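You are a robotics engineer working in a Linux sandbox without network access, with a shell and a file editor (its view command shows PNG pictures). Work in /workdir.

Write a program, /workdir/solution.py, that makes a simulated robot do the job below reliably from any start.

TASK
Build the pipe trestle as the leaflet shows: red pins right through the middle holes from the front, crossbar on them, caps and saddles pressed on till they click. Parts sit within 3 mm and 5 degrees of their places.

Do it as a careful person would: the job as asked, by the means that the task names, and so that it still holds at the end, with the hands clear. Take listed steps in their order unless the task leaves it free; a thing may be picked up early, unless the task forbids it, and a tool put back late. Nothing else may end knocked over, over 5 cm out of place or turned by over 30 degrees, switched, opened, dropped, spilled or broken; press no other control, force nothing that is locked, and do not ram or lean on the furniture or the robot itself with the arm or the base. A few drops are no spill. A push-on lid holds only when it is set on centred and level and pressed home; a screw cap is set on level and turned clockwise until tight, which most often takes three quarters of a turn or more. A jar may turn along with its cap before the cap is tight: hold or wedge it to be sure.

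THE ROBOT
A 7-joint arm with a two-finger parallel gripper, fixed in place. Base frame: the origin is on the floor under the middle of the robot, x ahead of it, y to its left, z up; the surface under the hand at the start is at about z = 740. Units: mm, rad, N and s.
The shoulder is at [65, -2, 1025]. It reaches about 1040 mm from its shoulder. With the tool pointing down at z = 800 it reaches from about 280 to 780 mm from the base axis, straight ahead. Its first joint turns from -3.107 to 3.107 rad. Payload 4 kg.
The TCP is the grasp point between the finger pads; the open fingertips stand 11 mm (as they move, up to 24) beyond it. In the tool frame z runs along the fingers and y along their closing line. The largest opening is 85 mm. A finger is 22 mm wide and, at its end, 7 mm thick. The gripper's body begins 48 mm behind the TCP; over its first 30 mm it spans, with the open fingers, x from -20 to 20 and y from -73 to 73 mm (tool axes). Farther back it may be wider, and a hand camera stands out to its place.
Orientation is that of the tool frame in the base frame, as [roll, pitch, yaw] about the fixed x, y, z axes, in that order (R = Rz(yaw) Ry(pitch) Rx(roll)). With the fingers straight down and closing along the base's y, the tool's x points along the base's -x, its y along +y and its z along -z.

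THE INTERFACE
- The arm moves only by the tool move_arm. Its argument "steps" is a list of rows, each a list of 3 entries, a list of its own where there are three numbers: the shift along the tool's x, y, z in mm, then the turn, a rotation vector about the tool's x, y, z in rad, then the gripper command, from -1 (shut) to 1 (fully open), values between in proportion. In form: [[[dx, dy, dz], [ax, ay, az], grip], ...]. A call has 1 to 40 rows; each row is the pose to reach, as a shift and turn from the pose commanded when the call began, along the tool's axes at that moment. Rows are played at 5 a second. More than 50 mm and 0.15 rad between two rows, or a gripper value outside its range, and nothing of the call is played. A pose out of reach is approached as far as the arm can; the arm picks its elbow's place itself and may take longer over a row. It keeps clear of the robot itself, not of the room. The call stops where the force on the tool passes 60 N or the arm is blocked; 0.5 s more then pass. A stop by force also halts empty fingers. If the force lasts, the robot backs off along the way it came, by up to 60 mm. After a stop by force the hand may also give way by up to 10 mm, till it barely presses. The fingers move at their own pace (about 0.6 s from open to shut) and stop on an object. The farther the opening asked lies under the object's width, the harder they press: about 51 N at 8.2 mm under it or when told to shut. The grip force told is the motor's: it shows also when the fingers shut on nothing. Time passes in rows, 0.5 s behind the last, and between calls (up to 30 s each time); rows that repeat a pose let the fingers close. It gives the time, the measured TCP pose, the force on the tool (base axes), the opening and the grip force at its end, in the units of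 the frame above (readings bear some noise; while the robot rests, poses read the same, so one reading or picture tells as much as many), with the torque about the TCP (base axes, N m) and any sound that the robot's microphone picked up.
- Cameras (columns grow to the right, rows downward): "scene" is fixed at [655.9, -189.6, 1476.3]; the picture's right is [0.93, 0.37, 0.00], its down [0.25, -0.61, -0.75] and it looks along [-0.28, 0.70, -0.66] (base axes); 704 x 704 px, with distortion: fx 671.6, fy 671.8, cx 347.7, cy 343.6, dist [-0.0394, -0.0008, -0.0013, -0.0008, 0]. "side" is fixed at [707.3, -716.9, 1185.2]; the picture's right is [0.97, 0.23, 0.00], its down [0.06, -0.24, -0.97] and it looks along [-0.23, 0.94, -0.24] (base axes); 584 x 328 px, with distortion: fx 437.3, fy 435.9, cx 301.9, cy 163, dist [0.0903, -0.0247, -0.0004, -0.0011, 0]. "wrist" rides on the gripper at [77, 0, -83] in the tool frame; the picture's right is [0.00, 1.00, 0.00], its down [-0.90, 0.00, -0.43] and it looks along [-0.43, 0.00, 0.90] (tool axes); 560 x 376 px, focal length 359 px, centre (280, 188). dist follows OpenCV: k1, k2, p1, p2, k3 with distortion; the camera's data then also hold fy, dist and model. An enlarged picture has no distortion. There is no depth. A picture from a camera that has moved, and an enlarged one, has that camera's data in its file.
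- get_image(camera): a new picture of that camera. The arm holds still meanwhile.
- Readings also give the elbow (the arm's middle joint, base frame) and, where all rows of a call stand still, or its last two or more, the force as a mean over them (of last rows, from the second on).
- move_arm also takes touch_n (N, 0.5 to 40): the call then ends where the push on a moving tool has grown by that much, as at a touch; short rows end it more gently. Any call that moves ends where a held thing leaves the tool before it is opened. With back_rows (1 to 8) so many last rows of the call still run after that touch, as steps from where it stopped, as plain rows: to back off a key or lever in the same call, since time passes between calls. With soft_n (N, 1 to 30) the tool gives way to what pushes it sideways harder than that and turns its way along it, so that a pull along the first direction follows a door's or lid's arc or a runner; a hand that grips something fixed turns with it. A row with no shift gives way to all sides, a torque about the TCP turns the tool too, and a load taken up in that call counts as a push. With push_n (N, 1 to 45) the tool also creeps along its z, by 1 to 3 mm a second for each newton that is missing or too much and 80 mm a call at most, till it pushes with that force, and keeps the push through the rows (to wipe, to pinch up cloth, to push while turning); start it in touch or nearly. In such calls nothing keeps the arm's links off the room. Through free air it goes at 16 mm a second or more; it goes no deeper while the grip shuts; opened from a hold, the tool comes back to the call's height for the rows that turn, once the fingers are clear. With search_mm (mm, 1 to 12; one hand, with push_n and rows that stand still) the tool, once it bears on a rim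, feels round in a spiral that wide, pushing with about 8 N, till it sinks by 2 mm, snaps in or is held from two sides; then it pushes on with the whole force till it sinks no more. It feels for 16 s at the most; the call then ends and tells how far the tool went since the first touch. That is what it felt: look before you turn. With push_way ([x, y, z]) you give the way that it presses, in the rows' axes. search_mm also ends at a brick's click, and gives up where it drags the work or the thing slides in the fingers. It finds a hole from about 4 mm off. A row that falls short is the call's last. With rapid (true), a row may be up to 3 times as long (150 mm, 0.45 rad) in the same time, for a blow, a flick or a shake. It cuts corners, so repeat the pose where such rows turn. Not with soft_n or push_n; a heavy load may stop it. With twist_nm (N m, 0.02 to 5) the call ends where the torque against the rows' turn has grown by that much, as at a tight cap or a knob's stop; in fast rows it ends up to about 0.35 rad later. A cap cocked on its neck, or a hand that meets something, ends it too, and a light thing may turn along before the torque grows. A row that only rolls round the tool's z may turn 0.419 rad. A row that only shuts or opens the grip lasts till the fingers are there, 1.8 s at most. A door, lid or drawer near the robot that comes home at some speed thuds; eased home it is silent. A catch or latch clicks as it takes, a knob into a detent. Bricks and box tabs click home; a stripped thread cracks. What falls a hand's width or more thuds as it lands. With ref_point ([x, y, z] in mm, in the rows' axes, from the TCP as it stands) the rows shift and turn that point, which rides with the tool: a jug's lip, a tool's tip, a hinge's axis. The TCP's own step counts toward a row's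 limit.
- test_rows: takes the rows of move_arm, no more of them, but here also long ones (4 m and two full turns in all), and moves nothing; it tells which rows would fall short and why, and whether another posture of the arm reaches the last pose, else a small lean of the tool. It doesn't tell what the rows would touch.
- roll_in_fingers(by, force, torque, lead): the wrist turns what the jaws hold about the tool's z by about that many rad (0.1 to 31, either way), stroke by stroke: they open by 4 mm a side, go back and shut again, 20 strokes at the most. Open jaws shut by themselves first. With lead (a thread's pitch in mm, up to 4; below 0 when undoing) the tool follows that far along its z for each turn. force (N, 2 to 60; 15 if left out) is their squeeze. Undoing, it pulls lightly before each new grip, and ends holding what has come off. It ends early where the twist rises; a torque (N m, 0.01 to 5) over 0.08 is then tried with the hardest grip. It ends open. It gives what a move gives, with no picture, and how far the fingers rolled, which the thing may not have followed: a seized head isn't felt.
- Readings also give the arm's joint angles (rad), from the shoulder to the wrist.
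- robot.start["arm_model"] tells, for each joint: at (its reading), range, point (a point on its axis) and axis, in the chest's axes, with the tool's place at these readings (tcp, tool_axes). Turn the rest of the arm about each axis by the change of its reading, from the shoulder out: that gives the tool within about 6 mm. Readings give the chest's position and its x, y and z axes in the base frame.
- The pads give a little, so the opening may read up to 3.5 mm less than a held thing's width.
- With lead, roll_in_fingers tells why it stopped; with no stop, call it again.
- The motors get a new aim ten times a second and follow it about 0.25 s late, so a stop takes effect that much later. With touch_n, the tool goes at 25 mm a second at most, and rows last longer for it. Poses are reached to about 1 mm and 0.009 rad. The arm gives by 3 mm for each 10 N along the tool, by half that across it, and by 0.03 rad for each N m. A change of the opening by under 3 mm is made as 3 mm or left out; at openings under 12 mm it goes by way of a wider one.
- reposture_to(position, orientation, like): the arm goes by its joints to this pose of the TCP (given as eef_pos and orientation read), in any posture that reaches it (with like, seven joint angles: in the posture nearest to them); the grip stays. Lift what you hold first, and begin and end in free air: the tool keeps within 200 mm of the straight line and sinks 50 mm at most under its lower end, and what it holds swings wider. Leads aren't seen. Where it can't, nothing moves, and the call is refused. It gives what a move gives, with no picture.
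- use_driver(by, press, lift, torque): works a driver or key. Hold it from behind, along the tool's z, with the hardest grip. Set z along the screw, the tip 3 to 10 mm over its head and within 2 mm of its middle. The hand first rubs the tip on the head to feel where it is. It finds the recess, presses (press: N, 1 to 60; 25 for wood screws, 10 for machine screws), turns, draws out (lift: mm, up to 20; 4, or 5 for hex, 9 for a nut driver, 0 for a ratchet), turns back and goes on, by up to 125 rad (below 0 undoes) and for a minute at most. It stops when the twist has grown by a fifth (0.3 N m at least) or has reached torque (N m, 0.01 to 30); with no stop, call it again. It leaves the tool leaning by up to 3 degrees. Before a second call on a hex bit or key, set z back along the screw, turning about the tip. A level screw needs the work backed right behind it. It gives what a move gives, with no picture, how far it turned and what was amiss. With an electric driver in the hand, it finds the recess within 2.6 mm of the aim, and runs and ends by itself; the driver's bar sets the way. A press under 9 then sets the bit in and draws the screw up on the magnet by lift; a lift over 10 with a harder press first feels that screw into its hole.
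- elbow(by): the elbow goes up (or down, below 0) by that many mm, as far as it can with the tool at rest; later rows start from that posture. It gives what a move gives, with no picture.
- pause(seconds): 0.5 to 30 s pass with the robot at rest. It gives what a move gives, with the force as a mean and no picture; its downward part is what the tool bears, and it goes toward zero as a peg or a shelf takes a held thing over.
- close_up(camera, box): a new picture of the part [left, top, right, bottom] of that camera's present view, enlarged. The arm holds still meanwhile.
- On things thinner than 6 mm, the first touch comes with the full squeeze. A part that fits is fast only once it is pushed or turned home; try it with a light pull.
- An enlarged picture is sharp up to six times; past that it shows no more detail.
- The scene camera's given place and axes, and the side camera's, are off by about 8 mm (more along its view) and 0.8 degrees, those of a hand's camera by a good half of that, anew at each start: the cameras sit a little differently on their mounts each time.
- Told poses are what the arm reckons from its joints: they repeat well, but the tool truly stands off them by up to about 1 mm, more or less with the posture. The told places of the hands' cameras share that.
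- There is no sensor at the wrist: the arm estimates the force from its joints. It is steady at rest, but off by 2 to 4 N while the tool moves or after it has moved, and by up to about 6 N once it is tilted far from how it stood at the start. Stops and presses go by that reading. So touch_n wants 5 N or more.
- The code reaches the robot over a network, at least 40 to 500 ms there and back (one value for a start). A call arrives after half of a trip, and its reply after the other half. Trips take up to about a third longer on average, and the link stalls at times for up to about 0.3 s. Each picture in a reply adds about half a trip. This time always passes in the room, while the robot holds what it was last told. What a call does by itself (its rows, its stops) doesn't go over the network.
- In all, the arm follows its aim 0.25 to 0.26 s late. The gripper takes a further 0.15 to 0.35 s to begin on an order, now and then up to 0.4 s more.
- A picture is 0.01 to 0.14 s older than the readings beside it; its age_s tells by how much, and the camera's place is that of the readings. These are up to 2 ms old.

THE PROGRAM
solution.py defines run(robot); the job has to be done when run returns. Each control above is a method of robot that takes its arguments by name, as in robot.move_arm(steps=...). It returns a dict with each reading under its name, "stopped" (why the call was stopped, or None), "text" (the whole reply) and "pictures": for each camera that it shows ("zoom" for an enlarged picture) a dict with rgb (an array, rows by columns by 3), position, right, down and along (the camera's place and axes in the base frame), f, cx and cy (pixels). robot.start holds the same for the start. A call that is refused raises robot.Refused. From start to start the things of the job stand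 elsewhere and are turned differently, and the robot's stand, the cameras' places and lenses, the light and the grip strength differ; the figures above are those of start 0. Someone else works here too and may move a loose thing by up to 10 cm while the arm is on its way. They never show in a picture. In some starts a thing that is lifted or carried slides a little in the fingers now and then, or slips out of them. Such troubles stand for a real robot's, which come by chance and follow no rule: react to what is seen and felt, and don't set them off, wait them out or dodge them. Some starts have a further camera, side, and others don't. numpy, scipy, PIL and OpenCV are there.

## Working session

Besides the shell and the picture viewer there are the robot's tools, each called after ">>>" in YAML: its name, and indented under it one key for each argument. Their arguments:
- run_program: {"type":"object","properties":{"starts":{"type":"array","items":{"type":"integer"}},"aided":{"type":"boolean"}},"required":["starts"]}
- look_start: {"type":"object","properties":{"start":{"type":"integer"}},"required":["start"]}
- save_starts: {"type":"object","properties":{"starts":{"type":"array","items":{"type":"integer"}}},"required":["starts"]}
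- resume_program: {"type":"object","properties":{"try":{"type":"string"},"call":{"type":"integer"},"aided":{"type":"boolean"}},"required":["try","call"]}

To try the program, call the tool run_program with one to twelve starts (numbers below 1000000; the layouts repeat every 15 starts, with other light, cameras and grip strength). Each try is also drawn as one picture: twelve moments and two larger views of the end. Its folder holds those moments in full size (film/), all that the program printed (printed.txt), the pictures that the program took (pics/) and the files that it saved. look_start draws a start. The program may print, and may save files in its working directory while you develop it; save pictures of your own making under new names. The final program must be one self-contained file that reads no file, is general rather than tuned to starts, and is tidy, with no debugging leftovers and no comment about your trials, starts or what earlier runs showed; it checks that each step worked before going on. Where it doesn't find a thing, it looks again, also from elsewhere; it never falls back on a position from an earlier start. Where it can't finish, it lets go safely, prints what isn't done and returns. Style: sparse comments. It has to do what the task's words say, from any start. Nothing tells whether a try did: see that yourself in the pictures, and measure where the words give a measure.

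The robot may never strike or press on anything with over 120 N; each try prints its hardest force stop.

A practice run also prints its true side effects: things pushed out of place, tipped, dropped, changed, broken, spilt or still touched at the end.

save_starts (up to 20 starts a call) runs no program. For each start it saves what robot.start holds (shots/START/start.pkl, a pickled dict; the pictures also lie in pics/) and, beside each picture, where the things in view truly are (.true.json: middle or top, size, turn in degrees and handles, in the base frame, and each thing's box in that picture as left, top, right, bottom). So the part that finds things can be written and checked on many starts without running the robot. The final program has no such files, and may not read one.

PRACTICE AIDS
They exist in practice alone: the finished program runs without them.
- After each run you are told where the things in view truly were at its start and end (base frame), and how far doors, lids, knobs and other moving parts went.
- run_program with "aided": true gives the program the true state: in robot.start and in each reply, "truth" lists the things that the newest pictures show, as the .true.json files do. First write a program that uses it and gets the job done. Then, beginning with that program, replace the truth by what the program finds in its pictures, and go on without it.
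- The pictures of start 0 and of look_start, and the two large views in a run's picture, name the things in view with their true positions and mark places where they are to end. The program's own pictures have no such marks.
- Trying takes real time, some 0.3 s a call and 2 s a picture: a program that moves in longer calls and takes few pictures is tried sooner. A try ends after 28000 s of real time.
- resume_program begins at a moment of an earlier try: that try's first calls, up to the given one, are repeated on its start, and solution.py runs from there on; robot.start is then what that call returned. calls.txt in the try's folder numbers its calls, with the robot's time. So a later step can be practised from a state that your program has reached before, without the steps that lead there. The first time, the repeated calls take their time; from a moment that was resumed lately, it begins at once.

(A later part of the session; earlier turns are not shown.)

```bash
    crossbar=Kind("crossbar", 1, [((x, 0, 18), axis, 30, bite, abs(x) + 13 - bite) for x in (0, 25, -25)
                                  for axis, bite in ((1, 13), (2, 13), (2, 0))],
                  [((0, 0, BAR_TOP), axis, 0, -3) for axis in (0, 1)], 71),
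    post=Kind("post", 2, [((0, 0, z), axis, 30, 10, (140 - z) / 4) for z in (140, 105, 65) for axis in (0, 1)],
              [((0, 0, POST_LENGTH), axis, 22, -3) for axis in (0, 1)], SOCKET_TOP - PLATE_TOP),
    pin=Kind("pin", 2, [((0, -4, 0), 0, 18, 6), ((0, -10, 0), 0, 18, 6, 10)], [((0, -31, 0), 0, 0, 6)], 45,
             way=EY, lead=(0, PIN_TIP, 0), standoff=14.0,
             variants=[(frame((0, -short, 0)) @ turn(EY, roll), 3 * short + 70 * abs(roll))
                       for short in (0, 10) for roll in (0, .2, -.2, .4, -.4)],
             nudges=[frame((x, 0, z)) @ turn(EX, pitch) for x, z, pitch in
                     ((0, 0, 0), (0, 0, 0), (0, .5, .04), (0, 1, .08), (0, -.5, -.04), (2, 0, 0), (-2, 0, 0), (0, 1.5, .13))]),
    saddle=Kind("saddle", 2, [((0, 0, 18), 1, 37, 13), ((0, 0, 18), 1, 37, 9, 4), ((0, 0, 24), 0, 40, 12, 4),
                              ((0, 0, 24), 0, 40, 4, 14)], [((0, 0, 31), 0, 0, -2)], SADDLE_LEG, clicks=True),
    cap=Kind("cap", 2, [((0, 0, z), axis, width, bite, cost) for axis in (0, 1)
                        for z, width, bite, cost in ((16.5, 34, 10.5, 0), (16.5, 34, 2, 25), (6, 25, 4, 15))],
             [((0, 0, 21), axis, 0, -3) for axis in (0, 1)], CAP_PLUG, clicks=True))


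class Place:
    """Where a part belongs: on which things, at x along the foot."""

    def __init__(self, kind, x, foot, bases=()):
        self.kind, self.x, self.foot, self.bases = kind, x, foot, bases
        self.part, self.clicked = None, False

    def __str__(self):
        return {-1: "left ", 0: "", 1: "right "}[np.sign(self.x)] + self.kind

    @property
    def hosts(self):
        return [base.part for base in self.bases] or [self.foot]

    @property
    def goal(self):
        T = self.hosts[0].T
        if self.kind == "post":
            return T @ frame((self.x, 0, PLATE_TOP))
        if self.kind == "pin":
            return frame(T[:3, 3], self.foot.T[:3, :3]) @ frame((0, -PIN_SEAT, MIDDLE_HOLE))
        if self.kind == "crossbar":
            a, b = (post.T[:3, 3] for post in self.hosts)
            return flat(*(a + b) / 2, np.arctan2(*(b - a)[1::-1])) @ frame((0, 0, MIDDLE_HOLE + 4.5))
        return T @ frame((0, 0, POST_LENGTH - CAP_PLUG) if self.kind == "cap" else (self.x, 0, BAR_TOP - SADDLE_LEG))

    @property
    def way(self):
        return self.goal[:3, :3] @ KIT[self.kind].way

    def mouth(self, host):
        """Points round the spot of a host that takes the part."""
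        x, z = dict(foot=(self.x, SOCKET_TOP), post=(0, POST_LENGTH), crossbar=(self.x, BAR_TOP))[host.kind]
        return carry(host.T, [(x + a, b, z) for a in (-19, 19) for b in (-19, 19)])

    def misfit(self, part):
        """How far the part stands short of its seat, beside it and askew."""
        offset = self.goal[:3, 3] - part.T[:3, 3]
        short = offset @ self.way
        askew = min(apart(self.goal @ S, part.T)[1] for S in part.shape.turns)
        return short, np.linalg.norm(offset - short * self.way), askew


def places_on(foot):
    posts = [Place("post", x, foot) for x in (-POST_X, POST_X)]
    pins, caps = ([Place(kind, post.x, foot, [post]) for post in posts] for kind in ("pin", "cap"))
    bar = Place("crossbar", 0, foot, posts)
    return [*posts, *pins, bar, *caps, *(Place("saddle", x, foot, [bar]) for x in (-SADDLE_X, SADDLE_X))]


def top_spots(thing):
    points = carry(thing.T, thing.shape.corners[:8] if thing.kind == "pin" and thing.placed else thing.shape.corners)
    return points[points[:, 2] > points[:, 2].max() - 22]
E
git init -q . 2>/dev/null; rm dev/p5_work.py
cat > dev/p6_scout.py <<'E'


# ---------------------------------------------------------------- knowing the table

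class Scout:
    """Moves the hand about, looks with its camera and keeps track of what stands where."""

    def __init__(self, robot):
        self.robot, self.arm, self.camera = robot, Arm(robot), Camera()
        self.things, self.foot = [], None
        self.floor, self.walls = [(frame(), span(4000, 4000, (0, TABLE_Z)))], []
        self.bare = np.zeros(len(GRID), bool)
        picture = robot.start["pictures"]["wrist"]
        self.f, self.centre = picture["f"], np.array([picture["cx"], picture["cy"]])
        self.size = np.array(picture["rgb"].shape[1::-1])

    def others(self, thing):
        return [t for t in self.things if t is not thing]

    def obstacles(self, without=None):
        return self.walls + [s for t in self.others(without) if t is not self.arm.held for s in t.solids()]

    def loose(self, kind=None):
        return [t for t in self.things if t.kind in KIT and kind in (None, t.kind) and not t.placed]

    def missing(self):
        lack = {name: kind.count - sum(t.kind == name for t in self.things) for name, kind in KIT.items()}
        return {name: count for name, count in lack.items() if count > 0}

    def gap(self, T):
        return clearance([T], self.arm.solids(), self.floor + self.obstacles())[0]

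    def go(self, T, rest=3):
        arm = self.arm
        arm.raise_elbow()
        if not arm.play(route(arm.aim, arm.joints[6], T, arm.solids(), self.floor + self.obstacles()), rest):
            raise Trouble("the arm was stopped on its way")

    def snap(self, spots=None, margin=10):
        """A picture from the hand, enlarged around the spots if any are given."""
        told, box = self.arm.T @ MOUNT, None
        if spots is not None:
            Y = carry(inverse(told @ self.camera.fix), spots)
            depth = np.maximum(Y[:, 2:], 20)
            uv = np.clip(self.f * Y[:, :2] / depth + self.centre, 0, self.size)
            part = max(((np.ptp(uv, axis=0) + 2 * margin * self.f / depth.min()) / self.size).max(), .25)
            if part < .85:
                low = np.clip((uv.min(0) + uv.max(0) - self.size * part) / 2, 0, self.size * (1 - part))
                box = [int(v) for v in (*low, *(low + self.size * part))]
        if box:
            picture = self.robot.close_up(camera="wrist", box=box)["pictures"]["zoom"]
        else:
            picture = self.robot.get_image(camera="wrist")["pictures"]["wrist"]
        return View(picture, told, self.camera, [(self.arm.T, box) for box in hand_boxes(self.arm.width)[:6]])

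    def look(self, thing, spots, R, margin=10):
        """A close picture of spots on a thing, from the handiest pose, turned as R if that shows them all."""
        middle, carried, others = spots.mean(0), self.arm.solids(), self.obstacles(thing)
        inward = unit(np.cross(middle - SHOULDER, EZ))
        options = itertools.product((0, 1.5, -1.5, 3), (0, .15, .3, .5), (0, 25, 50), (0, 30, -30, 65, -65),
                                    (55, 75, 100, 130, 170, 210, 260, 330))
        options = sorted(options, key=lambda o: 100 * abs(o[0]) + 400 * o[1] + o[2] / 4 + abs(o[3]) + o[4])
        turned = {o[:2]: frame(middle, rot(inward * o[1]) @ rot(EZ * o[0]) @ R) for o in options[::-1]}
        poses = np.array([turned[o[:2]] @ frame(np.negative(o[2:])) for o in options])
        best, shown = None, 0
        for T in poses[reachable(poses)]:
            Y = carry(inverse(T @ MOUNT), spots)
            seen = ((np.abs(Y[:, :2]) + margin) * self.f < Y[:, 2:] * self.size / 2).all(1)
            if seen.sum() > shown:
                seen &= ~hidden(carry(inverse(T), spots), MOUNT[:3, 3], carried[:6] + carried[len(hand(0)):], 2)
            if seen.sum() > shown:
                seen &= ~hidden(spots, carry(T, MOUNT[:3, 3]), others, -1)
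            if seen.sum() > shown and self.gap(T) > 15:
                best, shown = T, seen.sum()
                if seen.all():
                    break
        if best is None:
            raise Trouble(f"there is no place to look at the {thing.kind} from")
        self.go(best)
        return self.snap(spots, margin)

    def refit(self, thing, views, give=ON_TABLE, **options):
        fit([thing], views, self.others(thing), give, **options)
        log_fit(self, thing, views)  #dbg
        return thing.score

    def pictures_from(self, choices):
        """A picture from the first safe pose of each choice."""
        views = []
        for poses in choices:
            for T in poses:
                if T[2, 3] > TABLE_Z + 225 and reachable(T) and self.gap(T) > 35:
                    self.go(T)
                    views.append(self.snap())
                    break
        log_views(views)  #dbg
        return views

    def views_round(self, point, spins, distances):
        bearing = polar(frame(point))[0]
        return self.pictures_from(
            [frame(point, from_polar((bearing, 0, 0, 0, -lean, spin))[:3, :3])
             @ frame(unit(np.array([.33, 0, -1])) * (distance + farther) - MOUNT[:3, 3])
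             for lean in (0, .15, .3, .45, .6, .75) for farther in (0, 60, 130)]
            for spin, distance in zip(spins, itertools.cycle(distances)))

    def sweep(self, bearings, spin=0.0):
        """Pictures from high up, along a near and a far arc over the table."""
        middle = polar(self.foot.T)[0]
        return self.pictures_from(
            [from_polar((middle + bearing * less, radius * nearer, TABLE_Z + 360, 0, -lean, spin))
             for less in (1, .8, .6) for nearer in (1, .85)]
            for radius, lean, order in ((470, .3, 1), (600, .55, -1)) for bearing in bearings[::order])

    def first_sight(self):
        """Finds the foot and the walls roughly, with the scene camera."""
        pose = wound(self.arm.aim, self.arm.joints[6])
        for swing in (0, .4, .8):
            self.go(leaned(from_polar((pose[0] - swing, min(pose[1], 420), TABLE_Z + 360, 0, 0, pose[5]))))
            picture = self.robot.get_image(camera="scene")["pictures"]["scene"]
            told = frame(picture["position"], np.c_[picture["right"], picture["down"], picture["along"]])
            scene = View(picture, told, Camera(), [])
            found = search("foot", [scene], [], TABLE_AREA, as_laid_out("foot"), ON_TABLE + 15 * np.eye(6)[2], 3.0, 4)
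            if found and (found[0].score > SURE or swing):
                self.foot = found[0]
                self.things, self.walls = [self.foot], walls(bare_table([scene], self.foot))
                return scene
        raise Trouble("the foot is not to be seen")

    def find_foot(self, views):
        """Finds the foot anew; what has been built on it goes along."""
        found = search("foot", views, self.loose(), around(self.foot.middle, 160), as_laid_out("foot"), ON_TABLE, 3.0, 4)
        if not found:
            raise Trouble("the foot is not to be seen")
        change, self.foot.T = found[0].T @ inverse(self.foot.T), found[0].T
        for thing in self.things:
            if thing.placed:
                thing.T = change @ thing.T
        return change

    def calibrate(self, things, views, radii):
        """Finds how the camera sits on the hand, together with the places of the things."""
        fit(things, views, [t for t in self.things if t not in things], ON_TABLE, radii,
            camera_give=np.array([5, 5, 7, .012, .012, .012]))
        log("mount", len(views), self.camera.fix[:3, 3], rotvec(self.camera.fix[:3, :3]) * 100, show(self.foot))  #dbg

    def survey(self):
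        scene = self.first_sight()
        views = self.sweep((.72, .36, 0, -.36, -.72))
        scene.told = self.find_foot(views) @ scene.told
        self.bare = bare_table(views, self.foot)
        self.walls = walls(self.bare | bare_table([scene], self.foot))
        self.things += search("leaflet", [scene, *views], [self.foot], TABLE_AREA, as_laid_out("leaflet"), ON_TABLE, 5.0, 1)
        close = self.views_round(self.foot.middle, np.linspace(-2.4, 2.4, 7), (300, 400))
        self.calibrate([self.foot], close + views_of(self.foot.middle, views, 3), (14, 10, 6, 4, 2.5, 1.5, 1, 1))
        views += close
        self.scan(views, TABLE_AREA)
        if self.missing():
            views += self.sweep((1, .55, .18, -.18, -.55, -1), .6)
            self.scan(views, TABLE_AREA)
        self.calibrate([self.foot, *self.loose("post"), *self.loose("crossbar")], views, (1.5, 1, 1, .7))
        self.bare |= bare_table(views, self.foot)
        for part in self.loose():
            if part.kind == "pin":
                self.floor.append((flat(*part.middle[:2], TABLE_Z, yaw_of(part.T)), span(90, 120, (0, PIN_REST))))
            else:
                self.bare |= hidden(GRID, part.middle + 3000 * EZ, part.solids(), 15)
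        log_things(self, views)  #dbg

    def scan(self, views, area):
        """Checks the loose parts against the views and searches the area for those that are missing."""
        for part in self.loose():
            near = views_of(part.middle, views)
            if len(near) > 1 and self.refit(part, near, radii=(3, 2, 1, .7, .5)) < LIKELY:
                self.things.remove(part)
        known = GRID[self.bare, :2]
        area = np.maximum(area[0], known.min(0)), np.minimum(area[1], known.max(0))
        doubtful = {}
        for poses, give, tries in ((as_laid_out, ON_TABLE, 6), (as_fallen, ANY_WAY, 12), (as_leaning, ANY_WAY, 16)):
            for kind, count in self.missing().items():
                found = search(kind, views, self.things, area, poses(kind), give, tries=tries)
                doubtful[kind] = distinct(doubtful.get(kind, []) + found, self.things)
                self.things += [t for t in doubtful[kind][:count] if t.score > SURE]
        for kind, count in self.missing().items():
            self.things += distinct(doubtful[kind], self.things)[:count]

    def find_again(self, thing):
        """Looks for a thing round where it last was, then farther afield."""
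        point, spins = np.r_[thing.middle[:2], TABLE_Z], (-2.3, -.8, .8, 2.3)
        if thing is self.foot or thing.placed:
            self.find_foot(self.views_round(self.foot.middle, spins, (400,)))
            return
        self.things.remove(thing)
        views = []
        for reach, distance in ((150, 330), (280, 480)):
            views += self.views_round(point, spins, (distance,))
            self.scan(views, around(point, reach))
            log_things(self, views)  #dbg
            if not self.missing():
                return
        self.scan(views + self.sweep((.9, .45, 0, -.45, -.9)), TABLE_AREA)
E
cat > dev/p7_build.py <<'E'


# ---------------------------------------------------------------- building

class Builder(Scout):
    # Planning

    def effort(self, part, poses, width, shifts=(), most_lean=1.08):
        """The cost of having the hand at each pose; infinite where it cannot be, also when shifted or drawn back."""
        lean = np.arccos(np.clip(-poses[:, 2, 2], -1, 1))
        stops = [poses @ frame((0, 0, -back)) for back in (0, HOVER / 2, HOVER)]
        stops = np.stack(stops + [frame(shift) @ poses for shift in shifts], 1)
        fine = np.flatnonzero(lean < most_lean)
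        fine = fine[reachable(stops[fine]).all(1)]
        fine = fine[clearance(poses[fine], hand(width)[:2] + hand(width + PLAY), self.floor, 3) > 2]
        gap = clearance(stops[fine].reshape(-1, 4, 4), hand(width + PLAY), self.obstacles(part), 20)
        gap = gap.reshape(-1, stops.shape[1]).min(1)
        _, twist, _, roll = posture(poses[fine])
        cost = np.full(len(poses), np.inf)
        cost[fine] = np.where(gap > 1.5, 50 * lean[fine] * (1 + lean[fine]) + 8 * twist + roll ** 2 + 60 / np.maximum(gap, 1), np.inf)
        return cost

    def efforts(self, part, T, **options):
        """The cost of each of the kind's grips on the part standing at T."""
        costs = []
        for grip in KIT[part.kind].grips:
            lever = np.hypot(*(T[:2, :3] @ (grip.point - part.shape.middle)))
            costs.append(self.effort(part, T @ grip.poses, grip.width, **options) + grip.cost + (lever / 8) ** 2)
        return np.concatenate(costs)

    def free_spots(self, part):
        """Up to three bare spots of the table, well apart, with room for the part and the hand."""
        reach = part.shape.radius + 15
        radius = np.hypot(*(GRID - SHOULDER)[:, :2].T)
        spots = [p for p in GRID[self.bare & (radius > 380) & (radius < 680) & ~(GRID[:, :2] % 30).any(1)]
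                 if self.bare[np.linalg.norm(GRID - p, axis=1) < reach].mean() > .98]
        room = clearance([frame(p) for p in spots], [(frame(), span(1, 1, (0, 200)))], self.obstacles(part), reach + 50)
        ranked = sorted((np.linalg.norm(p - part.middle) / 6 + abs(np.hypot(*(p - SHOULDER)[:2]) - 540) / 4 - r, i)
                        for i, (p, r) in enumerate(zip(spots, room)) if r > reach)
        chosen = []
        for _, i in ranked:
            if len(chosen) < 3 and all(np.linalg.norm(spots[i] - p) > 100 for p in chosen):
                chosen.append(spots[i])
        return chosen

    def resting_places(self, part):
        """Ways to set the part down, as the pose when let go and the pose once it lies. The crossbar may tip over."""
        shape, tips = part.shape, (0, .6, -.6) if part.kind == "crossbar" else (0,)
        square = [R for R in shape.rests if np.abs(R).max(1).min() > .999]
        for spot, R, S, quarter, tip in itertools.product(self.free_spots(part), square, shape.turns, range(4), tips):
            R = rot(EZ * (polar(frame(spot))[0] + quarter * np.pi / 2)) @ R @ S[:3, :3]
            yield shape.resting(R @ rot(EX * tip), spot[:2]), shape.resting(R, spot[:2])

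    def plan(self, part, place):
        """A grip for the part, with either its pose at the seat or a resting place that gets it nearer to one."""
        kind = KIT[part.kind]
        grips = [(grip, G) for grip in kind.grips for G in grip.poses]
        shifts = [-place.way * kind.depth / 2, -place.way * (kind.depth + kind.standoff)]
        seats = np.array([self.efforts(part, place.goal @ S, shifts=shifts, most_lean=.6) + cost for S, cost in kind.variants])
        if part.kind == "pin":
            seats += [15 * (G[1, 0] < 0) for _, G in grips]
        take, onward = self.efforts(part, part.T), seats.min(0)
        rests = list(self.resting_places(part)) if (take + onward).min() > 150 else []
        if rests:
            put = np.array([self.efforts(part, T) + 70 + 30 * apart(T, lying)[1] for T, lying in rests])
            retake = np.array([self.efforts(part, lying) for _, lying in rests])
            for _ in range(3):
                detours = put + (retake + onward).min(1)[:, None]
                onward = np.minimum(onward, detours.min(0))
        k = (take + onward).argmin()
        log("plan", place, "cost", (take + onward)[k], "rests", len(rests), "direct", onward[k] == seats[:, k].min(), "w", grips[k][0].width, grips[k][0].point, "lean", np.degrees(np.arccos(-(part.T @ grips[k][1])[2, 2])), np.degrees(np.arccos(-grips[k][1][2, 2])))  #dbg
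        if np.isinf((take + onward)[k]):
            raise Trouble(f"no grip suits the {part.kind}")
        if onward[k] < seats[:, k].min():
            return *grips[k], None, rests[detours[:, k].argmin()]
        return *grips[k], kind.variants[seats[:, k].argmin()][0], None

    # Handling

    def take(self, part, grip, G):
        arm = self.arm
        arm.opening = grip.width + PLAY
        self.go(backed(part.T @ G, HOVER))
        view, before = self.snap(top_spots(part), 15), part.T
        align(part, [view], self.others(part), [part.T], 6)
        if self.refit(part, [view]) < LIKELY:
            part.T = before
            raise Lost(part, "is not where it was")
        T = part.T @ G
        arm.slide(backed(T, HOVER - 20), rest=0)
        if arm.slide(T, rest=0, touch_n=10):
            arm.trim(T)
            arm.set_opening(0)
        if arm.opening or abs(arm.width - grip.width) > 4:
            self.let_go(grip.width + PLAY)
            raise Lost(part, "could not be gripped")
        slack = inverse(arm.T) @ T
        arm.held, arm.held_width = part, arm.width
        arm.in_hand = frame(slack[:3, 3] * (1, 0, 1), rot(rotvec(slack[:3, :3]) * EY)) @ inverse(G)
        lifted = shifted(T, 30 * EZ)
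        arm.slide(lifted if reachable(lifted) and self.gap(lifted) >= self.gap(backed(T, 30)) else backed(T, 30))

    def let_go(self, opening):
        self.arm.held = None
        self.arm.set_opening(opening)
        self.arm.slide(leaned(backed(self.arm.aim, 45)))

    def check_hold(self):
        """Sees how the part sits in the fingers: it may have sunk or swung."""
        arm, part = self.arm, self.arm.held
        before, across = part.T, arm.T[:3, 1]
        level = unit(np.cross(across, EZ))
        axes = np.c_[level, across, np.cross(level, across)]
        view = self.snap(carry(part.T, part.shape.corners), 10)
        align(part, [view], self.others(part), [shifted(before, -axes[:, 2] * drop) for drop in np.arange(-1, 28)], 0)
        sunk = self.refit(part, [view], np.array([0, 1, 5, 0, 0, 0]), axes=axes), part.T
        log_hold(self, before, "sunk")  #dbg
        self.refit(part, [view], np.array([3, 1, 5, .005, .1, .01]), axes=axes, radii=(3, 2, 1, .7, .5))
        log_hold(self, before, "free")  #dbg
        if part.score < sunk[0] + .08:
            part.score, part.T = sunk
        if part.score < .35:
            part.T = before
            raise Trouble(f"the {part.kind} has shifted in the fingers")
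        arm.in_hand = inverse(arm.T) @ part.T

    def set_down(self, T, lying):
        arm, part = self.arm, self.arm.held
        self.go(shifted(T @ inverse(arm.in_hand), 45 * EZ))
        with contextlib.suppress(Trouble):
            self.check_hold()
        arm.trim(shifted(T @ inverse(arm.in_hand), 20 * EZ))
        arm.slide(shifted(T @ inverse(arm.in_hand), -15 * EZ), 3, touch_n=6)
        self.let_go(arm.width + PLAY)
        part.T = lying

    def put_away(self):
        """Sets the held part down on a free spot."""
        part, G = self.arm.held, inverse(self.arm.in_hand)
        rests = [rest for rest in self.resting_places(part) if np.allclose(*rest)]
        costs = self.effort(part, np.array([shifted(T @ G, 3 * EZ) for T, _ in rests]).reshape(-1, 4, 4), self.arm.width)
        if not np.isfinite(costs).any():
            raise Trouble(f"there is no room to set the {part.kind} down")
        self.set_down(*rests[costs.argmin()])

    def sight(self, place, host, R):
        """Measures the thing that takes the part, with the hand turned as it will be there."""
        view, before = self.look(host, place.mouth(host), R, 10 if host.kind == "post" else 25), host.T
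        align(host, [view], self.others(host), [host.T], 5)
        if self.refit(host, [view], np.array([3, 3, 0, 0, 0, .02 if host.kind == "post" else .002])) < LIKELY:
            host.T = before
            raise Lost(host, "is not where it was")

    def insert(self, place, S):
        arm, part, kind = self.arm, self.arm.held, KIT[place.kind]
        for nudge in kind.nudges:
            for host in place.hosts:
                self.sight(place, host, (place.goal @ S @ inverse(arm.in_hand))[:3, :3])
            goal, way = place.goal @ nudge @ S, place.way
            self.go(shifted(goal @ inverse(arm.in_hand), -way * (kind.depth + kind.standoff)))
            self.check_hold()
            T, clicks = goal @ inverse(arm.in_hand), arm.clicks
            arm.trim(shifted(T, -way * (kind.depth + 5)), carry(arm.in_hand, kind.lead))
            for force in (8, 12):
                arm.slide(shifted(T, way * 4), 3, touch_n=force)
                left = (goal - part.T)[:3, 3] @ way
                log("left", place, left, (goal - part.T)[:3, 3], "F", arm.force)  #dbg
                if not 6 < left < kind.depth - 8:
                    break
            if left < 6:
                if kind.clicks and arm.clicks == clicks:
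                    arm.press(way, 28)
                place.part, place.clicked, part.placed = part, arm.clicks > clicks, True
                self.let_go(arm.width + 12)
                part.T = shifted(place.goal, -way * max(0, place.misfit(part)[0]))
                return
            arm.slide(shifted(T, -way * (kind.depth + kind.standoff)), 6)
        raise Trouble(f"the {part.kind} does not go in")

    def push_home(self, place):
        """Pushes the part on with the fingertips."""
        arm, part, kind, way = self.arm, place.part, KIT[place.kind], place.way
        travel = max(0, place.misfit(part)[0])
        options = [(cost, push.width, T) for push in kind.pushes for T, cost in
                   zip(part.T @ push.poses, self.effort(part, part.T @ push.poses, push.width, [way * (travel + 3)], .5))]
        cost, width, T = min(options, key=lambda option: option[0])
        if np.isinf(cost):
            raise Trouble(f"the fingertips cannot get at the {part.kind}")
        arm.opening, clicks = width, arm.clicks
        self.go(backed(T, 35), 1)
        arm.trim(T)
        arm.slide(shifted(T, way * (travel + 18 if kind.clicks else travel + 9)), 3, touch_n=8 if place.kind == "pin" else 12)
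        if kind.clicks and arm.clicks == clicks:
            arm.press(way, 45)
        if kind.clicks and arm.clicks == clicks:
            arm.slide(shifted(arm.aim, way * 15), 1.5, rest=3)
        log("pushed", place, "clicks", arm.clicks - clicks, "F", arm.force)  #dbg
        place.clicked |= arm.clicks > clicks
        arm.slide(T, rest=0)
        arm.slide(backed(T, 35))
        part.T = place.goal

    def secure(self, place):
        """Checks that the part sits in its place, and pushes it home where it does not."""
        part, kind = place.part, KIT[place.kind]
        for pushes in range(4):
            view = self.look(part, top_spots(part), self.arm.aim[:3, :3])
            align(part, [view], self.others(part), [shifted(place.goal, -place.way * d) for d in range(14)], 1)
            self.refit(part, [view], np.array([2, 2, 2, .01, .01, .03]))
            short, aside, askew = place.misfit(part)
            log("!! misfit", place, "short", short, "aside", aside, "askew", np.degrees(askew), "score", float(part.score), "clicked", place.clicked)  #dbg
            if part.score < .35 or aside > 4 or askew > .15:
                break
            if short < (3.5 if place.clicked else 2) and (place.clicked or not kind.clicks or pushes > 1):
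                part.T = place.goal
                return
            if pushes < 3:
                self.push_home(place)
        place.part, part.placed = None, False
        raise Lost(part, "does not sit right")

    def bring(self, place):
        """Takes a part to its place, or one step nearer to a grip that suits the place."""
        if not self.loose(place.kind):
            self.scan(self.sweep((.9, .45, 0, -.45, -.9), -.6), TABLE_AREA)
        if not self.loose(place.kind):
            raise Trouble(f"no {place.kind} is to be seen")
        part = min(self.loose(place.kind), key=lambda t: (t.T[2, 2] > .999, np.linalg.norm(t.middle - place.goal[:3, 3])))
        grip, G, S, rest = self.plan(part, place)
        self.take(part, grip, G)
        if rest:
            self.set_down(*rest)
        else:
            self.insert(place, S)

    def fill(self, place):
        trouble = None
        for _ in range(12):
            try:
                if isinstance(trouble, Lost):
                    self.find_again(trouble.thing)
                trouble = None
                if self.arm.held:
                    self.put_away()
                if not place.part:
                    self.bring(place)
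                if place.part:
                    return self.secure(place)
            except Trouble as new:
                print(f"{place}: {new}")
                log("!! trouble", place, new)  #dbg
                trouble = new
        raise Trouble(f"the {place} could not be fitted")

    def withdraw(self):
        """Lets go of anything held and lifts the hand clear."""
        arm = self.arm
        with contextlib.suppress(Trouble):
            if arm.held:
                self.put_away()
        with contextlib.suppress(Trouble):
            if arm.held:
                arm.slide(shifted(arm.aim, EZ * (TABLE_Z - arm.aim[2, 3])), 5, touch_n=8)
                self.let_go(arm.width + PLAY)
        with contextlib.suppress(Trouble):
            pose = polar(arm.aim)
            self.go(from_polar((pose[0], 420, TABLE_Z + 340, 0, 0, np.clip(pose[5], -2.5, 2.5))))


def run(robot):
    builder, left = Builder(robot), ["the whole trestle"]
    try:
        builder.survey()
        left = places_on(builder.foot)
        while left:
            builder.fill(left[0])
            left.pop(0)
    except Trouble as trouble:
        print(f"Stopped: {trouble}. Not done:", ", ".join(map(str, left)))
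    else:
        print("The trestle is built.")
    builder.withdraw()
E
cat >> dev/log.py <<'E'
def log_search(kind, peaks, things):
    log("search", kind, " ".join("%.2f/%.2f/%d" % (m, t.score, t.evidence) for (m, _), t in zip(peaks, things)), "best", show(max(things, key=lambda t: t.evidence)))
def log_views(views):
    log("views", len(views))
def log_things(b, views):
    for t in b.things: log("thing", show(t))
    _STATE["m"] = _STATE.get("m", 0) + 1
    ims = [cv2.resize(overlay(v, b.things, b.things), (560, 376)) for v in views][-18:]
    ims += [ims[0] * 0] * (-len(ims) % 3)
    cv2.imwrite("views%d.jpg" % _STATE["m"], np.vstack([np.hstack(ims[k:k + 3]) for k in range(0, len(ims), 3)]), [cv2.IMWRITE_JPEG_QUALITY, 85])
    pickle.dump(dict(views=[dict(jpg=cv2.imencode(".png", np.uint8(np.clip(v.rgb, 0, 255)))[1], f=v.f, centre=v.centre, told=v.told, hand=v.hand) for v in views], fix=b.camera.fix,
                     things=[(t.kind, t.T, t.placed) for t in b.things], walls=b.walls, floor=b.floor, bare=b.bare), open("scan%d.pkl" % _STATE["m"], "wb"))
E
sed -i 's/part = b.held/part = b.arm.held/' dev/log.py
cat > dev/surveyonly.py <<'E'
def _fill(self, place):
    for p in places_on(self.foot):
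        if p.kind == "post": 
            try: self.plan(self.loose("post")[0], p)
            except Trouble as e: log("!! plan", e)
    raise Trouble("survey only")
Builder.fill = _fill
E
python3 tools/build.py dev && python3 -c "
import time;t=time.time()
exec(open('/workdir/dev/dbg.py').read());print(time.time()-t)
for k,v in KIT.items(): print(k,[len(g.poses) for g in v.grips],[len(g.poses) for g in v.pushes])
"
```

```text
dev 1521 lines
0.46782851219177246
crossbar [48, 48, 64, 52, 52, 56, 52, 52, 56] [26, 26]
post [74, 74, 60, 60, 60, 60] [26, 26]
pin [86, 86] [58]
saddle [96, 96, 96, 96] [26]
cap [96, 96, 26, 96, 96, 26] [26, 26]
```

>>> run_program:
  starts: [4,14]

```text
start 4: the program ran to its end; ended at 47 s after 27 calls; force stops 0; side effects: none; picture: runs/011_start4/film.png
truly, at the start (base frame, mm): trestle foot middle [451.0, 326.0, 767.0], turned 136.0 degrees; sleeved crossbar middle [227.0, 370.0, 758.0], turned 127.0 degrees; trestle post middle [217.0, 266.0, 825.0], turned -104.0 degrees; locking pin middle [545.0, 99.0, 755.0], turned -72.0 degrees; trestle post middle [283.0, 506.0, 825.0], turned 162.0 degrees; locking pin middle [564.0, 42.0, 755.0], turned -72.0 degrees; post cap middle [648.0, 170.0, 750.0], turned 177.0 degrees; pipe saddle middle [687.0, 231.0, 755.0], turned 55.0 degrees; post cap middle [743.0, 181.0, 750.0], turned -73.0 degrees; pipe saddle middle [782.0, 281.0, 755.0], turned -10.0 degrees
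truly, at the end (base frame, mm): trestle foot middle [451.0, 326.0, 767.0], turned 136.0 degrees; sleeved crossbar middle [227.0, 370.0, 758.0], turned 127.0 degrees; trestle post middle [217.0, 266.0, 825.0], turned -104.0 degrees; locking pin middle [545.0, 99.0, 755.0], turned -72.0 degrees; trestle post middle [283.0, 506.0, 825.0], turned 162.0 degrees; locking pin middle [564.0, 42.0, 755.0], turned -72.0 degrees; post cap middle [648.0, 170.0, 750.0], turned 177.0 degrees; pipe saddle middle [687.0, 231.0, 755.0], turned 55.0 degrees; post cap middle [743.0, 181.0, 750.0], turned -73.0 degrees; pipe saddle middle [782.0, 281.0, 755.0], turned -10.0 degrees
truly, parts that move: brown sample box lid flap turns from 90 (shut) to 0 (open) degrees: 0 at the start, 0 to 0 on the way, 0 at the end
Stopped: the foot is not to be seen. Not done: the whole trestle

start 14: the program ran to its end; ended at 441 s after 210 calls; force stops 0; side effects: none; picture: runs/011_start14/film.png
truly, at the start (base frame, mm): trestle foot middle [482.0, -4.0, 767.0], turned 84.0 degrees; sleeved crossbar middle [352.0, 208.0, 758.0], turned -104.0 degrees; trestle post middle [584.0, -154.0, 825.0], turned 88.0 degrees; locking pin middle [363.0, -282.0, 755.0], turned -84.0 degrees; trestle post middle [602.0, -40.0, 825.0], turned -133.0 degrees; locking pin middle [369.0, -342.0, 755.0], turned -84.0 degrees; post cap middle [518.0, -252.0, 750.0], turned -102.0 degrees; pipe saddle middle [589.0, -264.0, 755.0], turned -116.0 degrees; post cap middle [500.0, -368.0, 750.0], turned -92.0 degrees; pipe saddle middle [676.0, -367.0, 755.0], turned -157.0 degrees; leaflet middle [793.0, -28.0, 873.0], turned -107.0 degrees
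truly, at the end (base frame, mm): trestle foot middle [482.0, -4.0, 767.0], turned 84.0 degrees; sleeved crossbar middle [482.0, -5.0, 869.0], turned -96.0 degrees; trestle post middle [471.0, -104.0, 837.0], turned 84.0 degrees; locking pin middle [483.0, -105.0, 846.0], turned 84.0 degrees; trestle post middle [492.0, 95.0, 837.0], turned -96.0 degrees; locking pin middle [504.0, 94.0, 846.0], turned 84.0 degrees; post cap middle [536.0, -270.0, 750.0], turned 71.0 degrees; pipe saddle middle [590.0, -264.0, 755.0], turned -116.0 degrees; post cap middle [500.0, -368.0, 750.0], turned -92.0 degrees; pipe saddle middle [676.0, -367.0, 755.0], turned -157.0 degrees; pin rest middle [362.0, -312.0, 748.0], turned -84.0 degrees; leaflet middle [793.0, -28.0, 873.0], turned -107.0 degrees
truly, parts that move: brown sample box lid flap turns from 90 (shut) to 0 (open) degrees: 0 at the start, 0 to 0 on the way, 0 at the end; brown sample box left lid wing turns from 90 (shut) to 0 (open) degrees: 0 at the start, 0 to 0 on the way, 0 at the end; brown sample box lid turns from 90 (shut) to 0 (open) degrees: 0 at the start, 0 to 0 on the way, 0 at the end
crossbar: the crossbar could not be gripped
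left cap: the arm was stopped on its way
left cap: the arm was stopped on its way
left cap: the arm was stopped on its way
left cap: the arm was stopped on its way
left cap: the arm was stopped on its way
left cap: the arm was stopped on its way
left cap: the arm was stopped on its way
left cap: the arm was stopped on its way
left cap: the arm was stopped on its way
left cap: the arm was stopped on its way
left cap: the arm was stopped on its way
left cap: the arm was stopped on its way
Stopped: the left cap could not be fitted. Not done: left cap, right cap, left saddle, right saddle
```

```bash
cd /workdir && grep -v " mv " runs/011_start4/log.txt | cut -c1-220; echo; grep -v " mv " runs/011_start14/log.txt | cut -c1-200 | head -120
```

```text
[2] search foot 0.55/0.91/107 0.35/0.65/46 0.34/0.47/4 0.34/0.46/1 best foot (468.8 321.8 754.6) yaw 136.4 tilt 0.0 sc 0.91 ev 108
[26] views 10
[26] search foot 0.63/0.42/-23 0.46/0.33/-100 0.42/0.32/-109 0.38/0.26/-169 best foot (457.2 320.8 767.0) yaw 136.5 tilt 0.0 sc 0.42 ev -24
[27] cpu 1.56

[3] search foot 0.51/0.84/83 0.39/0.65/44 0.36/0.31/-28 0.32/0.45/-1 best foot (481.2 -14.1 780.5) yaw 83.2 tilt 0.0 sc 0.84 ev 84
[25] views 10
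[25] search foot 0.69/0.67/199 0.54/0.59/125 0.49/0.56/102 0.43/0.48/29 best foot (479.1 -5.9 767.0) yaw 84.0 tilt 0.0 sc 0.67 ev 200
[25] search leaflet 0.61/0.55/24 best leaflet (775.7 -20.8 870.9) yaw -105.7 tilt 60.0 sc 0.55 ev 24
[41] views 7
[41] mount 10 [-1.06 -1.33  2.93] [ 0.3   0.09 -0.18] foot (481.6 -4.5 767.0) yaw 84.1 tilt 0.0 sc 0.90 ev 988
[41] search crossbar 0.79/0.83/621 0.33/0.36/-143 0.33/0.56/171 0.32/0.53/85 0.32/0.32/-208 0.31/0.31/-180 best crossbar (351.9 207.9 758.0) yaw 76.5 tilt 0.0 sc 0.83 ev 622
[41] search post 0.72/0.87/254 0.72/0.85/317 0.34/0.32/-33 0.33/0.24/-96 0.31/0.29/-61 0.30/0.24/-61 best post (602.1 -39.9 825.0) yaw 47.1 tilt 0.0 sc 0.85 ev 317
[41] search pin 0.71/0.83/81 0.65/0.81/63 0.56/0.73/43 0.55/0.74/34 0.52/0.36/-15 0.51/0.42/-8 best pin (368.3 -341.8 755.0) yaw -84.9 tilt 0.0 sc 0.83 ev 81
[41] search saddle 0.63/0.88/83 0.60/0.88/114 0.46/0.37/-18 0.42/0.31/-42 0.37/0.38/-13 0.34/0.27/-49 best saddle (589.4 -264.2 755.5) yaw 64.5 tilt 0.0 sc 0.88 ev 114
[41] search cap 0.53/0.86/63 0.50/0.82/47 0.43/0.29/-27 0.41/0.42/-2 0.41/0.34/-12 0.40/0.37/-12 best cap (517.5 -251.9 750.5) yaw 78.0 tilt 0.0 sc 0.86 ev 63
[41] mount 17 [-1.17 -1.09  3.03] [ 0.36  0.13 -0.24] foot (481.6 -4.5 767.0) yaw 84.1 tilt 0.0 sc 0.91 ev 1204
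[41] thing foot (481.6 -4.5 767.0) yaw 84.1 tilt 0.0 sc 0.91 ev 1204
[41] thing leaflet (775.7 -20.8 870.9) yaw -105.7 tilt 60.0 sc 0.55 ev 24
[41] thing crossbar (351.9 207.7 758.0) yaw 76.4 tilt 0.0 sc 0.83 ev 977
[41] thing post (601.9 -39.9 825.0) yaw 47.1 tilt 0.0 sc 0.88 ev 824
[41] thing post (583.6 -154.1 825.0) yaw -2.4 tilt 0.0 sc 0.87 ev 775
[41] thing pin (368.3 -341.8 755.0) yaw -84.9 tilt 0.0 sc 0.83 ev 81
[41] thing pin (362.2 -282.0 755.0) yaw -84.4 tilt 0.0 sc 0.81 ev 63
[41] thing saddle (589.4 -264.2 755.5) yaw 64.5 tilt 0.0 sc 0.88 ev 114
[41] thing saddle (676.0 -366.5 755.5) yaw 22.3 tilt 0.0 sc 0.88 ev 84
[41] thing cap (517.5 -251.9 750.5) yaw 78.0 tilt 0.0 sc 0.86 ev 63
[41] thing cap (498.0 -367.3 750.5) yaw -1.2 tilt 0.0 sc 0.82 ev 48
[41] plan left post cost 6.08 rests 0 direct True w 30 [  0.   0. 140.] lean 0.00 0.00
[44] fit#1 post (583.9 -154.0 825.0) yaw -2.2 tilt 0.0 sc 0.99 ev 79 
[52] fit#2 foot (481.7 -3.7 767.0) yaw 84.1 tilt 0.0 sc 0.74 ev 17 
[54] fit#3 post (471.1 -103.7 909.5) yaw -5.8 tilt 0.1 sc 0.88 ev 70 
[54] hold sunk post shift [ 0.    0.01 -0.1 ] turn [0. 0. 0.] sc 0.88
[54] fit#4 post (470.7 -103.6 908.8) yaw -5.9 tilt 0.2 sc 0.85 ev 63 
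[54] hold free post shift [-0.43 -0.12  0.58] turn [0.18 0.14 0.14] sc 0.85
[57] left left post 0.10 [-0.14  0.67 -0.1 ] F [ 0.4 -0.2 -2.6]
[61] fit#5 post (471.2 -103.9 836.7) yaw 84.1 tilt 0.1 sc 0.99 ev 77 
[61] !! misfit left post short -0.26 aside 0.83 askew 0.09 score 0.99 clicked False
[61] plan right post cost 6.56 rests 0 direct True w 30 [  0.   0. 140.] lean 0.00 0.00
[63] fit#6 post (602.2 -40.1 825.0) yaw 47.0 tilt 0.0 sc 0.99 ev 80 
[71] fit#7 foot (481.6 -4.5 767.0) yaw 84.1 tilt 0.0 sc 0.88 ev 28 
[73] fit#8 post (492.7 95.3 909.0) yaw 83.8 tilt 0.1 sc 0.81 ev 59 
[73] hold sunk post shift [-0.    0.08 -0.06] turn [0. 0. 0.] sc 0.81
[73] fit#9 post (491.9 95.6 908.0) yaw 83.8 tilt 0.1 sc 0.85 ev 64 
[73] hold free post shift [-0.87 -0.09  0.9 ] turn [0.07 0.06 0.02] sc 0.85
[76] left right post 0.37 [-0.12 -0.14 -0.37] F [ 1.2  0.6 -2.1]
[80] fit#10 post (492.3 95.0 836.9) yaw 84.0 tilt 0.1 sc 0.99 ev 76 
[80] !! misfit right post short -0.08 aside 0.55 askew 0.15 score 0.99 clicked False
[80] plan left pin cost 60.66 rests 0 direct True w 18 [ 0. -4.  0.] lean 0.00 0.00
[83] fit#11 pin (362.7 -281.8 755.0) yaw -84.6 tilt 0.0 sc 0.93 ev 29 
[92] fit#12 post (471.4 -103.8 837.0) yaw 84.1 tilt 0.0 sc 0.95 ev 78 
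[95] fit#13 pin (541.5 -110.2 847.4) yaw 83.8 tilt 0.2 sc 0.82 ev 6 
[95] hold sunk pin shift [-0.    0.04 -0.38] turn [0. 0. 0.] sc 0.82
[95] fit#14 pin (540.9 -110.2 845.9) yaw 83.8 tilt 0.8 sc 1.00 ev 9 
[95] hold free pin shift [-0.65  0.06  1.1 ] turn [0.   0.82 0.04] sc 1.00
[97] left left pin -1.66 [ 1.65 -0.22  0.1 ] F [ 6.4  0.2 -4.1]
[101] fit#15 pin (482.7 -105.1 845.2) yaw 84.2 tilt 0.1 sc 1.00 ev 26 
[101] !! misfit left pin short -0.11 aside 1.85 askew 0.11 score 1.00 clicked False
[101] plan right pin cost 49.72 rests 0 direct True w 18 [ 0. -4.  0.] lean 0.00 0.00
[103] fit#16 pin (368.3 -341.8 755.0) yaw -84.8 tilt 0.0 sc 0.92 ev 41 
[112] fit#17 post (492.3 95.1 837.0) yaw 84.0 tilt 0.0 sc 1.00 ev 69 
[115] fit#18 pin (562.8 88.2 845.5) yaw 83.8 tilt 0.1 sc 0.82 ev 24 
[115] hold sunk pin shift [-0.   -0.08  0.53] turn [0. 0. 0.] sc 0.82
[115] fit#19 pin (562.8 88.2 845.6) yaw 84.0 tilt 0.5 sc 0.86 ev 27 
[115] hold free pin shift [ 0.   -0.05  0.46] turn [-0.    0.47 -0.17] sc 0.86
[118] left right pin -1.31 [ 1.3  -0.15 -0.03] F [ 7.2  1.7 -3.4]
[122] fit#20 pin (503.9 94.0 845.0) yaw 84.1 tilt 0.1 sc 1.00 ev 27 
[122] !! misfit right pin short 0.11 aside 2.01 askew 0.10 score 1.00 clicked False
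[122] plan crossbar cost 8.69 rests 0 direct True w 30 [ 0.  0. 18.] lean 0.00 0.00
[125] fit#21 crossbar (352.0 208.3 758.0) yaw 76.4 tilt 0.0 sc 0.85 ev 101 
[129] !! trouble crossbar the crossbar could not be gripped
[139] views 4
[139] search crossbar 0.76/0.84/596 0.35/0.55/61 0.34/0.30/-233 0.33/0.39/-93 0.31/0.52/52 0.28/0.29/-250 best crossbar (364.1 155.7 758.0) yaw 76.7 tilt 0.0 sc 0.84 ev 596
[139] thing foot (481.6 -4.5 767.0) yaw 84.1 tilt 0.0 sc 0.88 ev 28
[139] thing leaflet (775.7 -20.8 870.9) yaw -105.7 tilt 60.0 sc 0.55 ev 24
[139] thing post (492.3 95.1 837.0) yaw 84.0 tilt 0.0 sc 1.00 ev 69
[139] thing post (471.4 -103.8 837.0) yaw 84.1 tilt 0.0 sc 0.95 ev 78
[139] thing pin (503.8 93.9 847.0) yaw 84.1 tilt 0.0 sc 1.00 ev 27
[139] thing pin (482.8 -105.0 847.0) yaw 84.1 tilt 0.0 sc 1.00 ev 26
[139] thing saddle (589.4 -264.2 755.5) yaw 64.5 tilt 0.0 sc 0.88 ev 114
[139] thing saddle (676.0 -366.5 755.5) yaw 22.3 tilt 0.0 sc 0.88 ev 84
[139] thing cap (517.5 -251.9 750.5) yaw 78.0 tilt 0.0 sc 0.86 ev 63
[139] thing cap (498.0 -367.3 750.5) yaw -1.2 tilt 0.0 sc 0.82 ev 48
[139] thing crossbar (364.1 155.7 758.0) yaw 76.7 tilt 0.0 sc 0.84 ev 596
[139] plan crossbar cost 8.93 rests 0 direct True w 30 [ 0.  0. 18.] lean 0.00 0.00
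[141] fit#22 crossbar (364.0 156.3 758.0) yaw 76.6 tilt 0.0 sc 0.83 ev 93 
[150] fit#23 post (470.7 -103.7 837.0) yaw 84.0 tilt 0.0 sc 1.00 ev 90 
[153] fit#24 post (491.8 94.9 837.0) yaw 84.0 tilt 0.0 sc 1.00 ev 89 
[155] fit#25 crossbar (480.9 -4.2 972.4) yaw 83.5 tilt 0.0 sc 0.75 ev 28 
[155] hold sunk crossbar shift [-0.    0.01 -1.34] turn [0. 0. 0.] sc 0.75
[155] fit#26 crossbar (481.0 -4.6 972.5) yaw 83.7 tilt 0.7 sc 0.83 ev 35 
[155] hold free crossbar shift [-0.32  0.19 -1.36] turn [ 0.   -0.74 -0.27] sc 0.83
[160] left crossbar 1.24 [-0.81  0.03 -1.24] F [-0.1  1.7 -3. ]
[164] fit#27 crossbar (481.0 -4.7 868.9) yaw 84.1 tilt 0.9 sc 0.73 ev 87 
[164] !! misfit crossbar short -0.62 aside 0.13 askew 0.87 score 0.73 clicked False
[164] plan left cap cost 9.11 rests 0 direct True w 34 [ 0.   0.  16.5] lean 0.00 0.00
[167] fit#28 cap (518.6 -251.5 750.5) yaw 77.6 tilt 0.0 sc 0.87 ev 56 
[177] fit#29 post (470.9 -103.7 837.0) yaw 84.0 tilt 0.0 sc 0.94 ev 71 
[179] fit#30 cap (470.6 -103.6 962.7) yaw 84.0 tilt 0.1 sc 0.49 ev 3 
[179] hold sunk cap shift [-0.   -0.15 -0.63] turn [0. 0. 0.] sc 0.49
[179] fit#31 cap (469.4 -103.7 964.3) yaw 84.1 tilt 10.5 sc 0.60 ev 11 
[179] hold free cap shift [-1.18  0.05 -2.17] turn [ -0.02 -10.52  -0.07] sc 0.60
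[184] left left cap 11.89 [ -1.21   0.49 -11.89] F [1.1 0.8 1.4]
[187] fit#32 post (475.9 -104.5 837.0) yaw 84.1 tilt 0.0 sc 0.74 ev 46 
[189] fit#33 cap (474.6 -103.7 957.1) yaw 83.7 tilt 0.5 sc 0.60 ev 10 
[189] hold sunk cap shift [-0.83 -0.01  4.72] turn [0. 0. 0.] sc 0.60
[189] fit#34 cap (470.9 -102.8 951.9) yaw 83.6 tilt 2.5 sc 0.90 ev 39 
[189] hold free cap shift [-5.38 -0.51  9.13] turn [-0.03 -1.98  0.09] sc 0.90
[194] left left cap 3.09 [-1.43 -0.27 -3.09] F [-0.1  0.4  1.4]
[198] !! trouble left cap the arm was stopped on its way
[199] !! trouble left cap the arm was stopped on its way
[200] !! trouble left cap the arm was stopped on its way
[201] !! trouble left cap the arm was stopped on its way
[202] !! trouble left cap the arm was stopped on its way
[203] !! trouble left cap the arm was stopped on its way
[204] !! trouble left cap the arm was stopped on its way
[205] !! trouble left cap the arm was stopped on its way
[206] !! trouble left cap the arm was stopped on its way
[207] !! trouble left cap the arm was stopped on its way
[208] !! trouble left cap the arm was stopped on its way
[209] !! trouble left cap the arm was stopped on its way
[210] cpu 25.93
```

```bash
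cd /workdir && grep -n -B6 -A1 "could not be gripped" runs/011_start14/log.txt | cut -c1-400; grep -n -m2 -B3 "stopped on its way" runs/011_start14/log.txt | cut -c1-500; ls runs/011_start4/ runs/011_start4/pics
```

```text
148-[124]   mv t=265 13 [351.2 206.4 837.5] err [-0.7 -1.3 -0.7] [-2.  2.  8.] F [ 2.  2. -1.] w 46.00 j3,7 -0.02 0.72   
149-[125] fit#21 crossbar (352.0 208.3 758.0) yaw 76.4 tilt 0.0 sc 0.85 ev 101 
150-[126]   mv t=266 2 [351.9 206.8 817.5] err [-0.1 -1.5 -0.7] [-2.  2.  8.] F [ 1. -1. -0.] w 46.00 j3,7 -0.02 0.71   
151-[127]   mv t=269 4 [352.3 207.4 794.6] err [ 0.3 -0.9 26.4] [-0. -2.  8.] F [ 1. -0.  2.] w 46.00 j3,7 -0.02 0.70 {'touch_n': 10} stopped in row 3: the force on the tool changed by as much as was asked; the commanded pose now lies on the row's line, as far along as the tool got stopped in row 3: the force on the tool changed by as much as was asked; the commanded pose now lies on the row's lin
152-[128]   mv t=270 3 [352.3 207.4 794.6] err [0. 0. 0.] [ 0.  2. -0.] F [ 1. -0.  2.] w 46.00 j3,7 -0.02 0.70   
153-[129]   mv t=272 5 [351.3 206.8 839.1] err [-0.9 -0.6 -0.5] [ 0.  2. -2.] F [ 1.  2. -1.] w 46.00 j3,7 -0.03 0.70   
154:[129] !! trouble crossbar the crossbar could not be gripped
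155-[130]   mv t=277 22 [349.2 187.6 941.4] err [-0.7  0.2 -1. ] [ 3. -0. -0.] F [ 1. -1. -2.] w 46.00 j3,7 0.57 -1.43   
241-[196]   mv t=406 3 [ 480.  -105.3  950.8] err [0.4 0.  0.7] [-1.  0. -0.] F [1. 1. 0.] w 46.40 j3,7 0.01 0.23   heard: thud
242-[197]   mv t=408 4 [ 467.5 -103.9  978.5] err [ -1.    0.4 -15.2] [ 4. 22.  1.] F [ 1.  1. -1.] w 46.40 j3,7 0.01 0.23   
243-[198]   mv t=410 4 [ 461.5 -102.7  962. ] err [ -0.9   0.6 -15.7] [ 4. 21. -1.] F [2. 1. 1.] w 46.40 j3,7 0.01 0.23   
244:[198] !! trouble left cap the arm was stopped on its way
245-[199]   mv t=413 4 [ 461.5 -102.7  961.9] err [ -0.9   0.6 -15.8] [ 4. 21. -1.] F [2. 1. 1.] w 46.40 j3,7 0.01 0.23   
246:[199] !! trouble left cap the arm was stopped on its way
runs/011_start4/:
calls.txt
film
film.png
log.txt
pics
printed.txt
solution.py

runs/011_start4/pics:
000_scene.json
000_scene.png
000_side.json
000_side.png
000_wrist.json
000_wrist.png
002_scene.json
002_scene.png
006_wrist.json
006_wrist.png
009_wrist.json
009_wrist.png
011_wrist.json
011_wrist.png
014_wrist.json
014_wrist.png
017_wrist.json
017_wrist.png
021_wrist.json
021_wrist.png
025_wrist.json
025_wrist.png
027_wrist.json
027_wrist.png
030_wrist.json
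030_wrist.png
032_wrist.json
032_wrist.png
```

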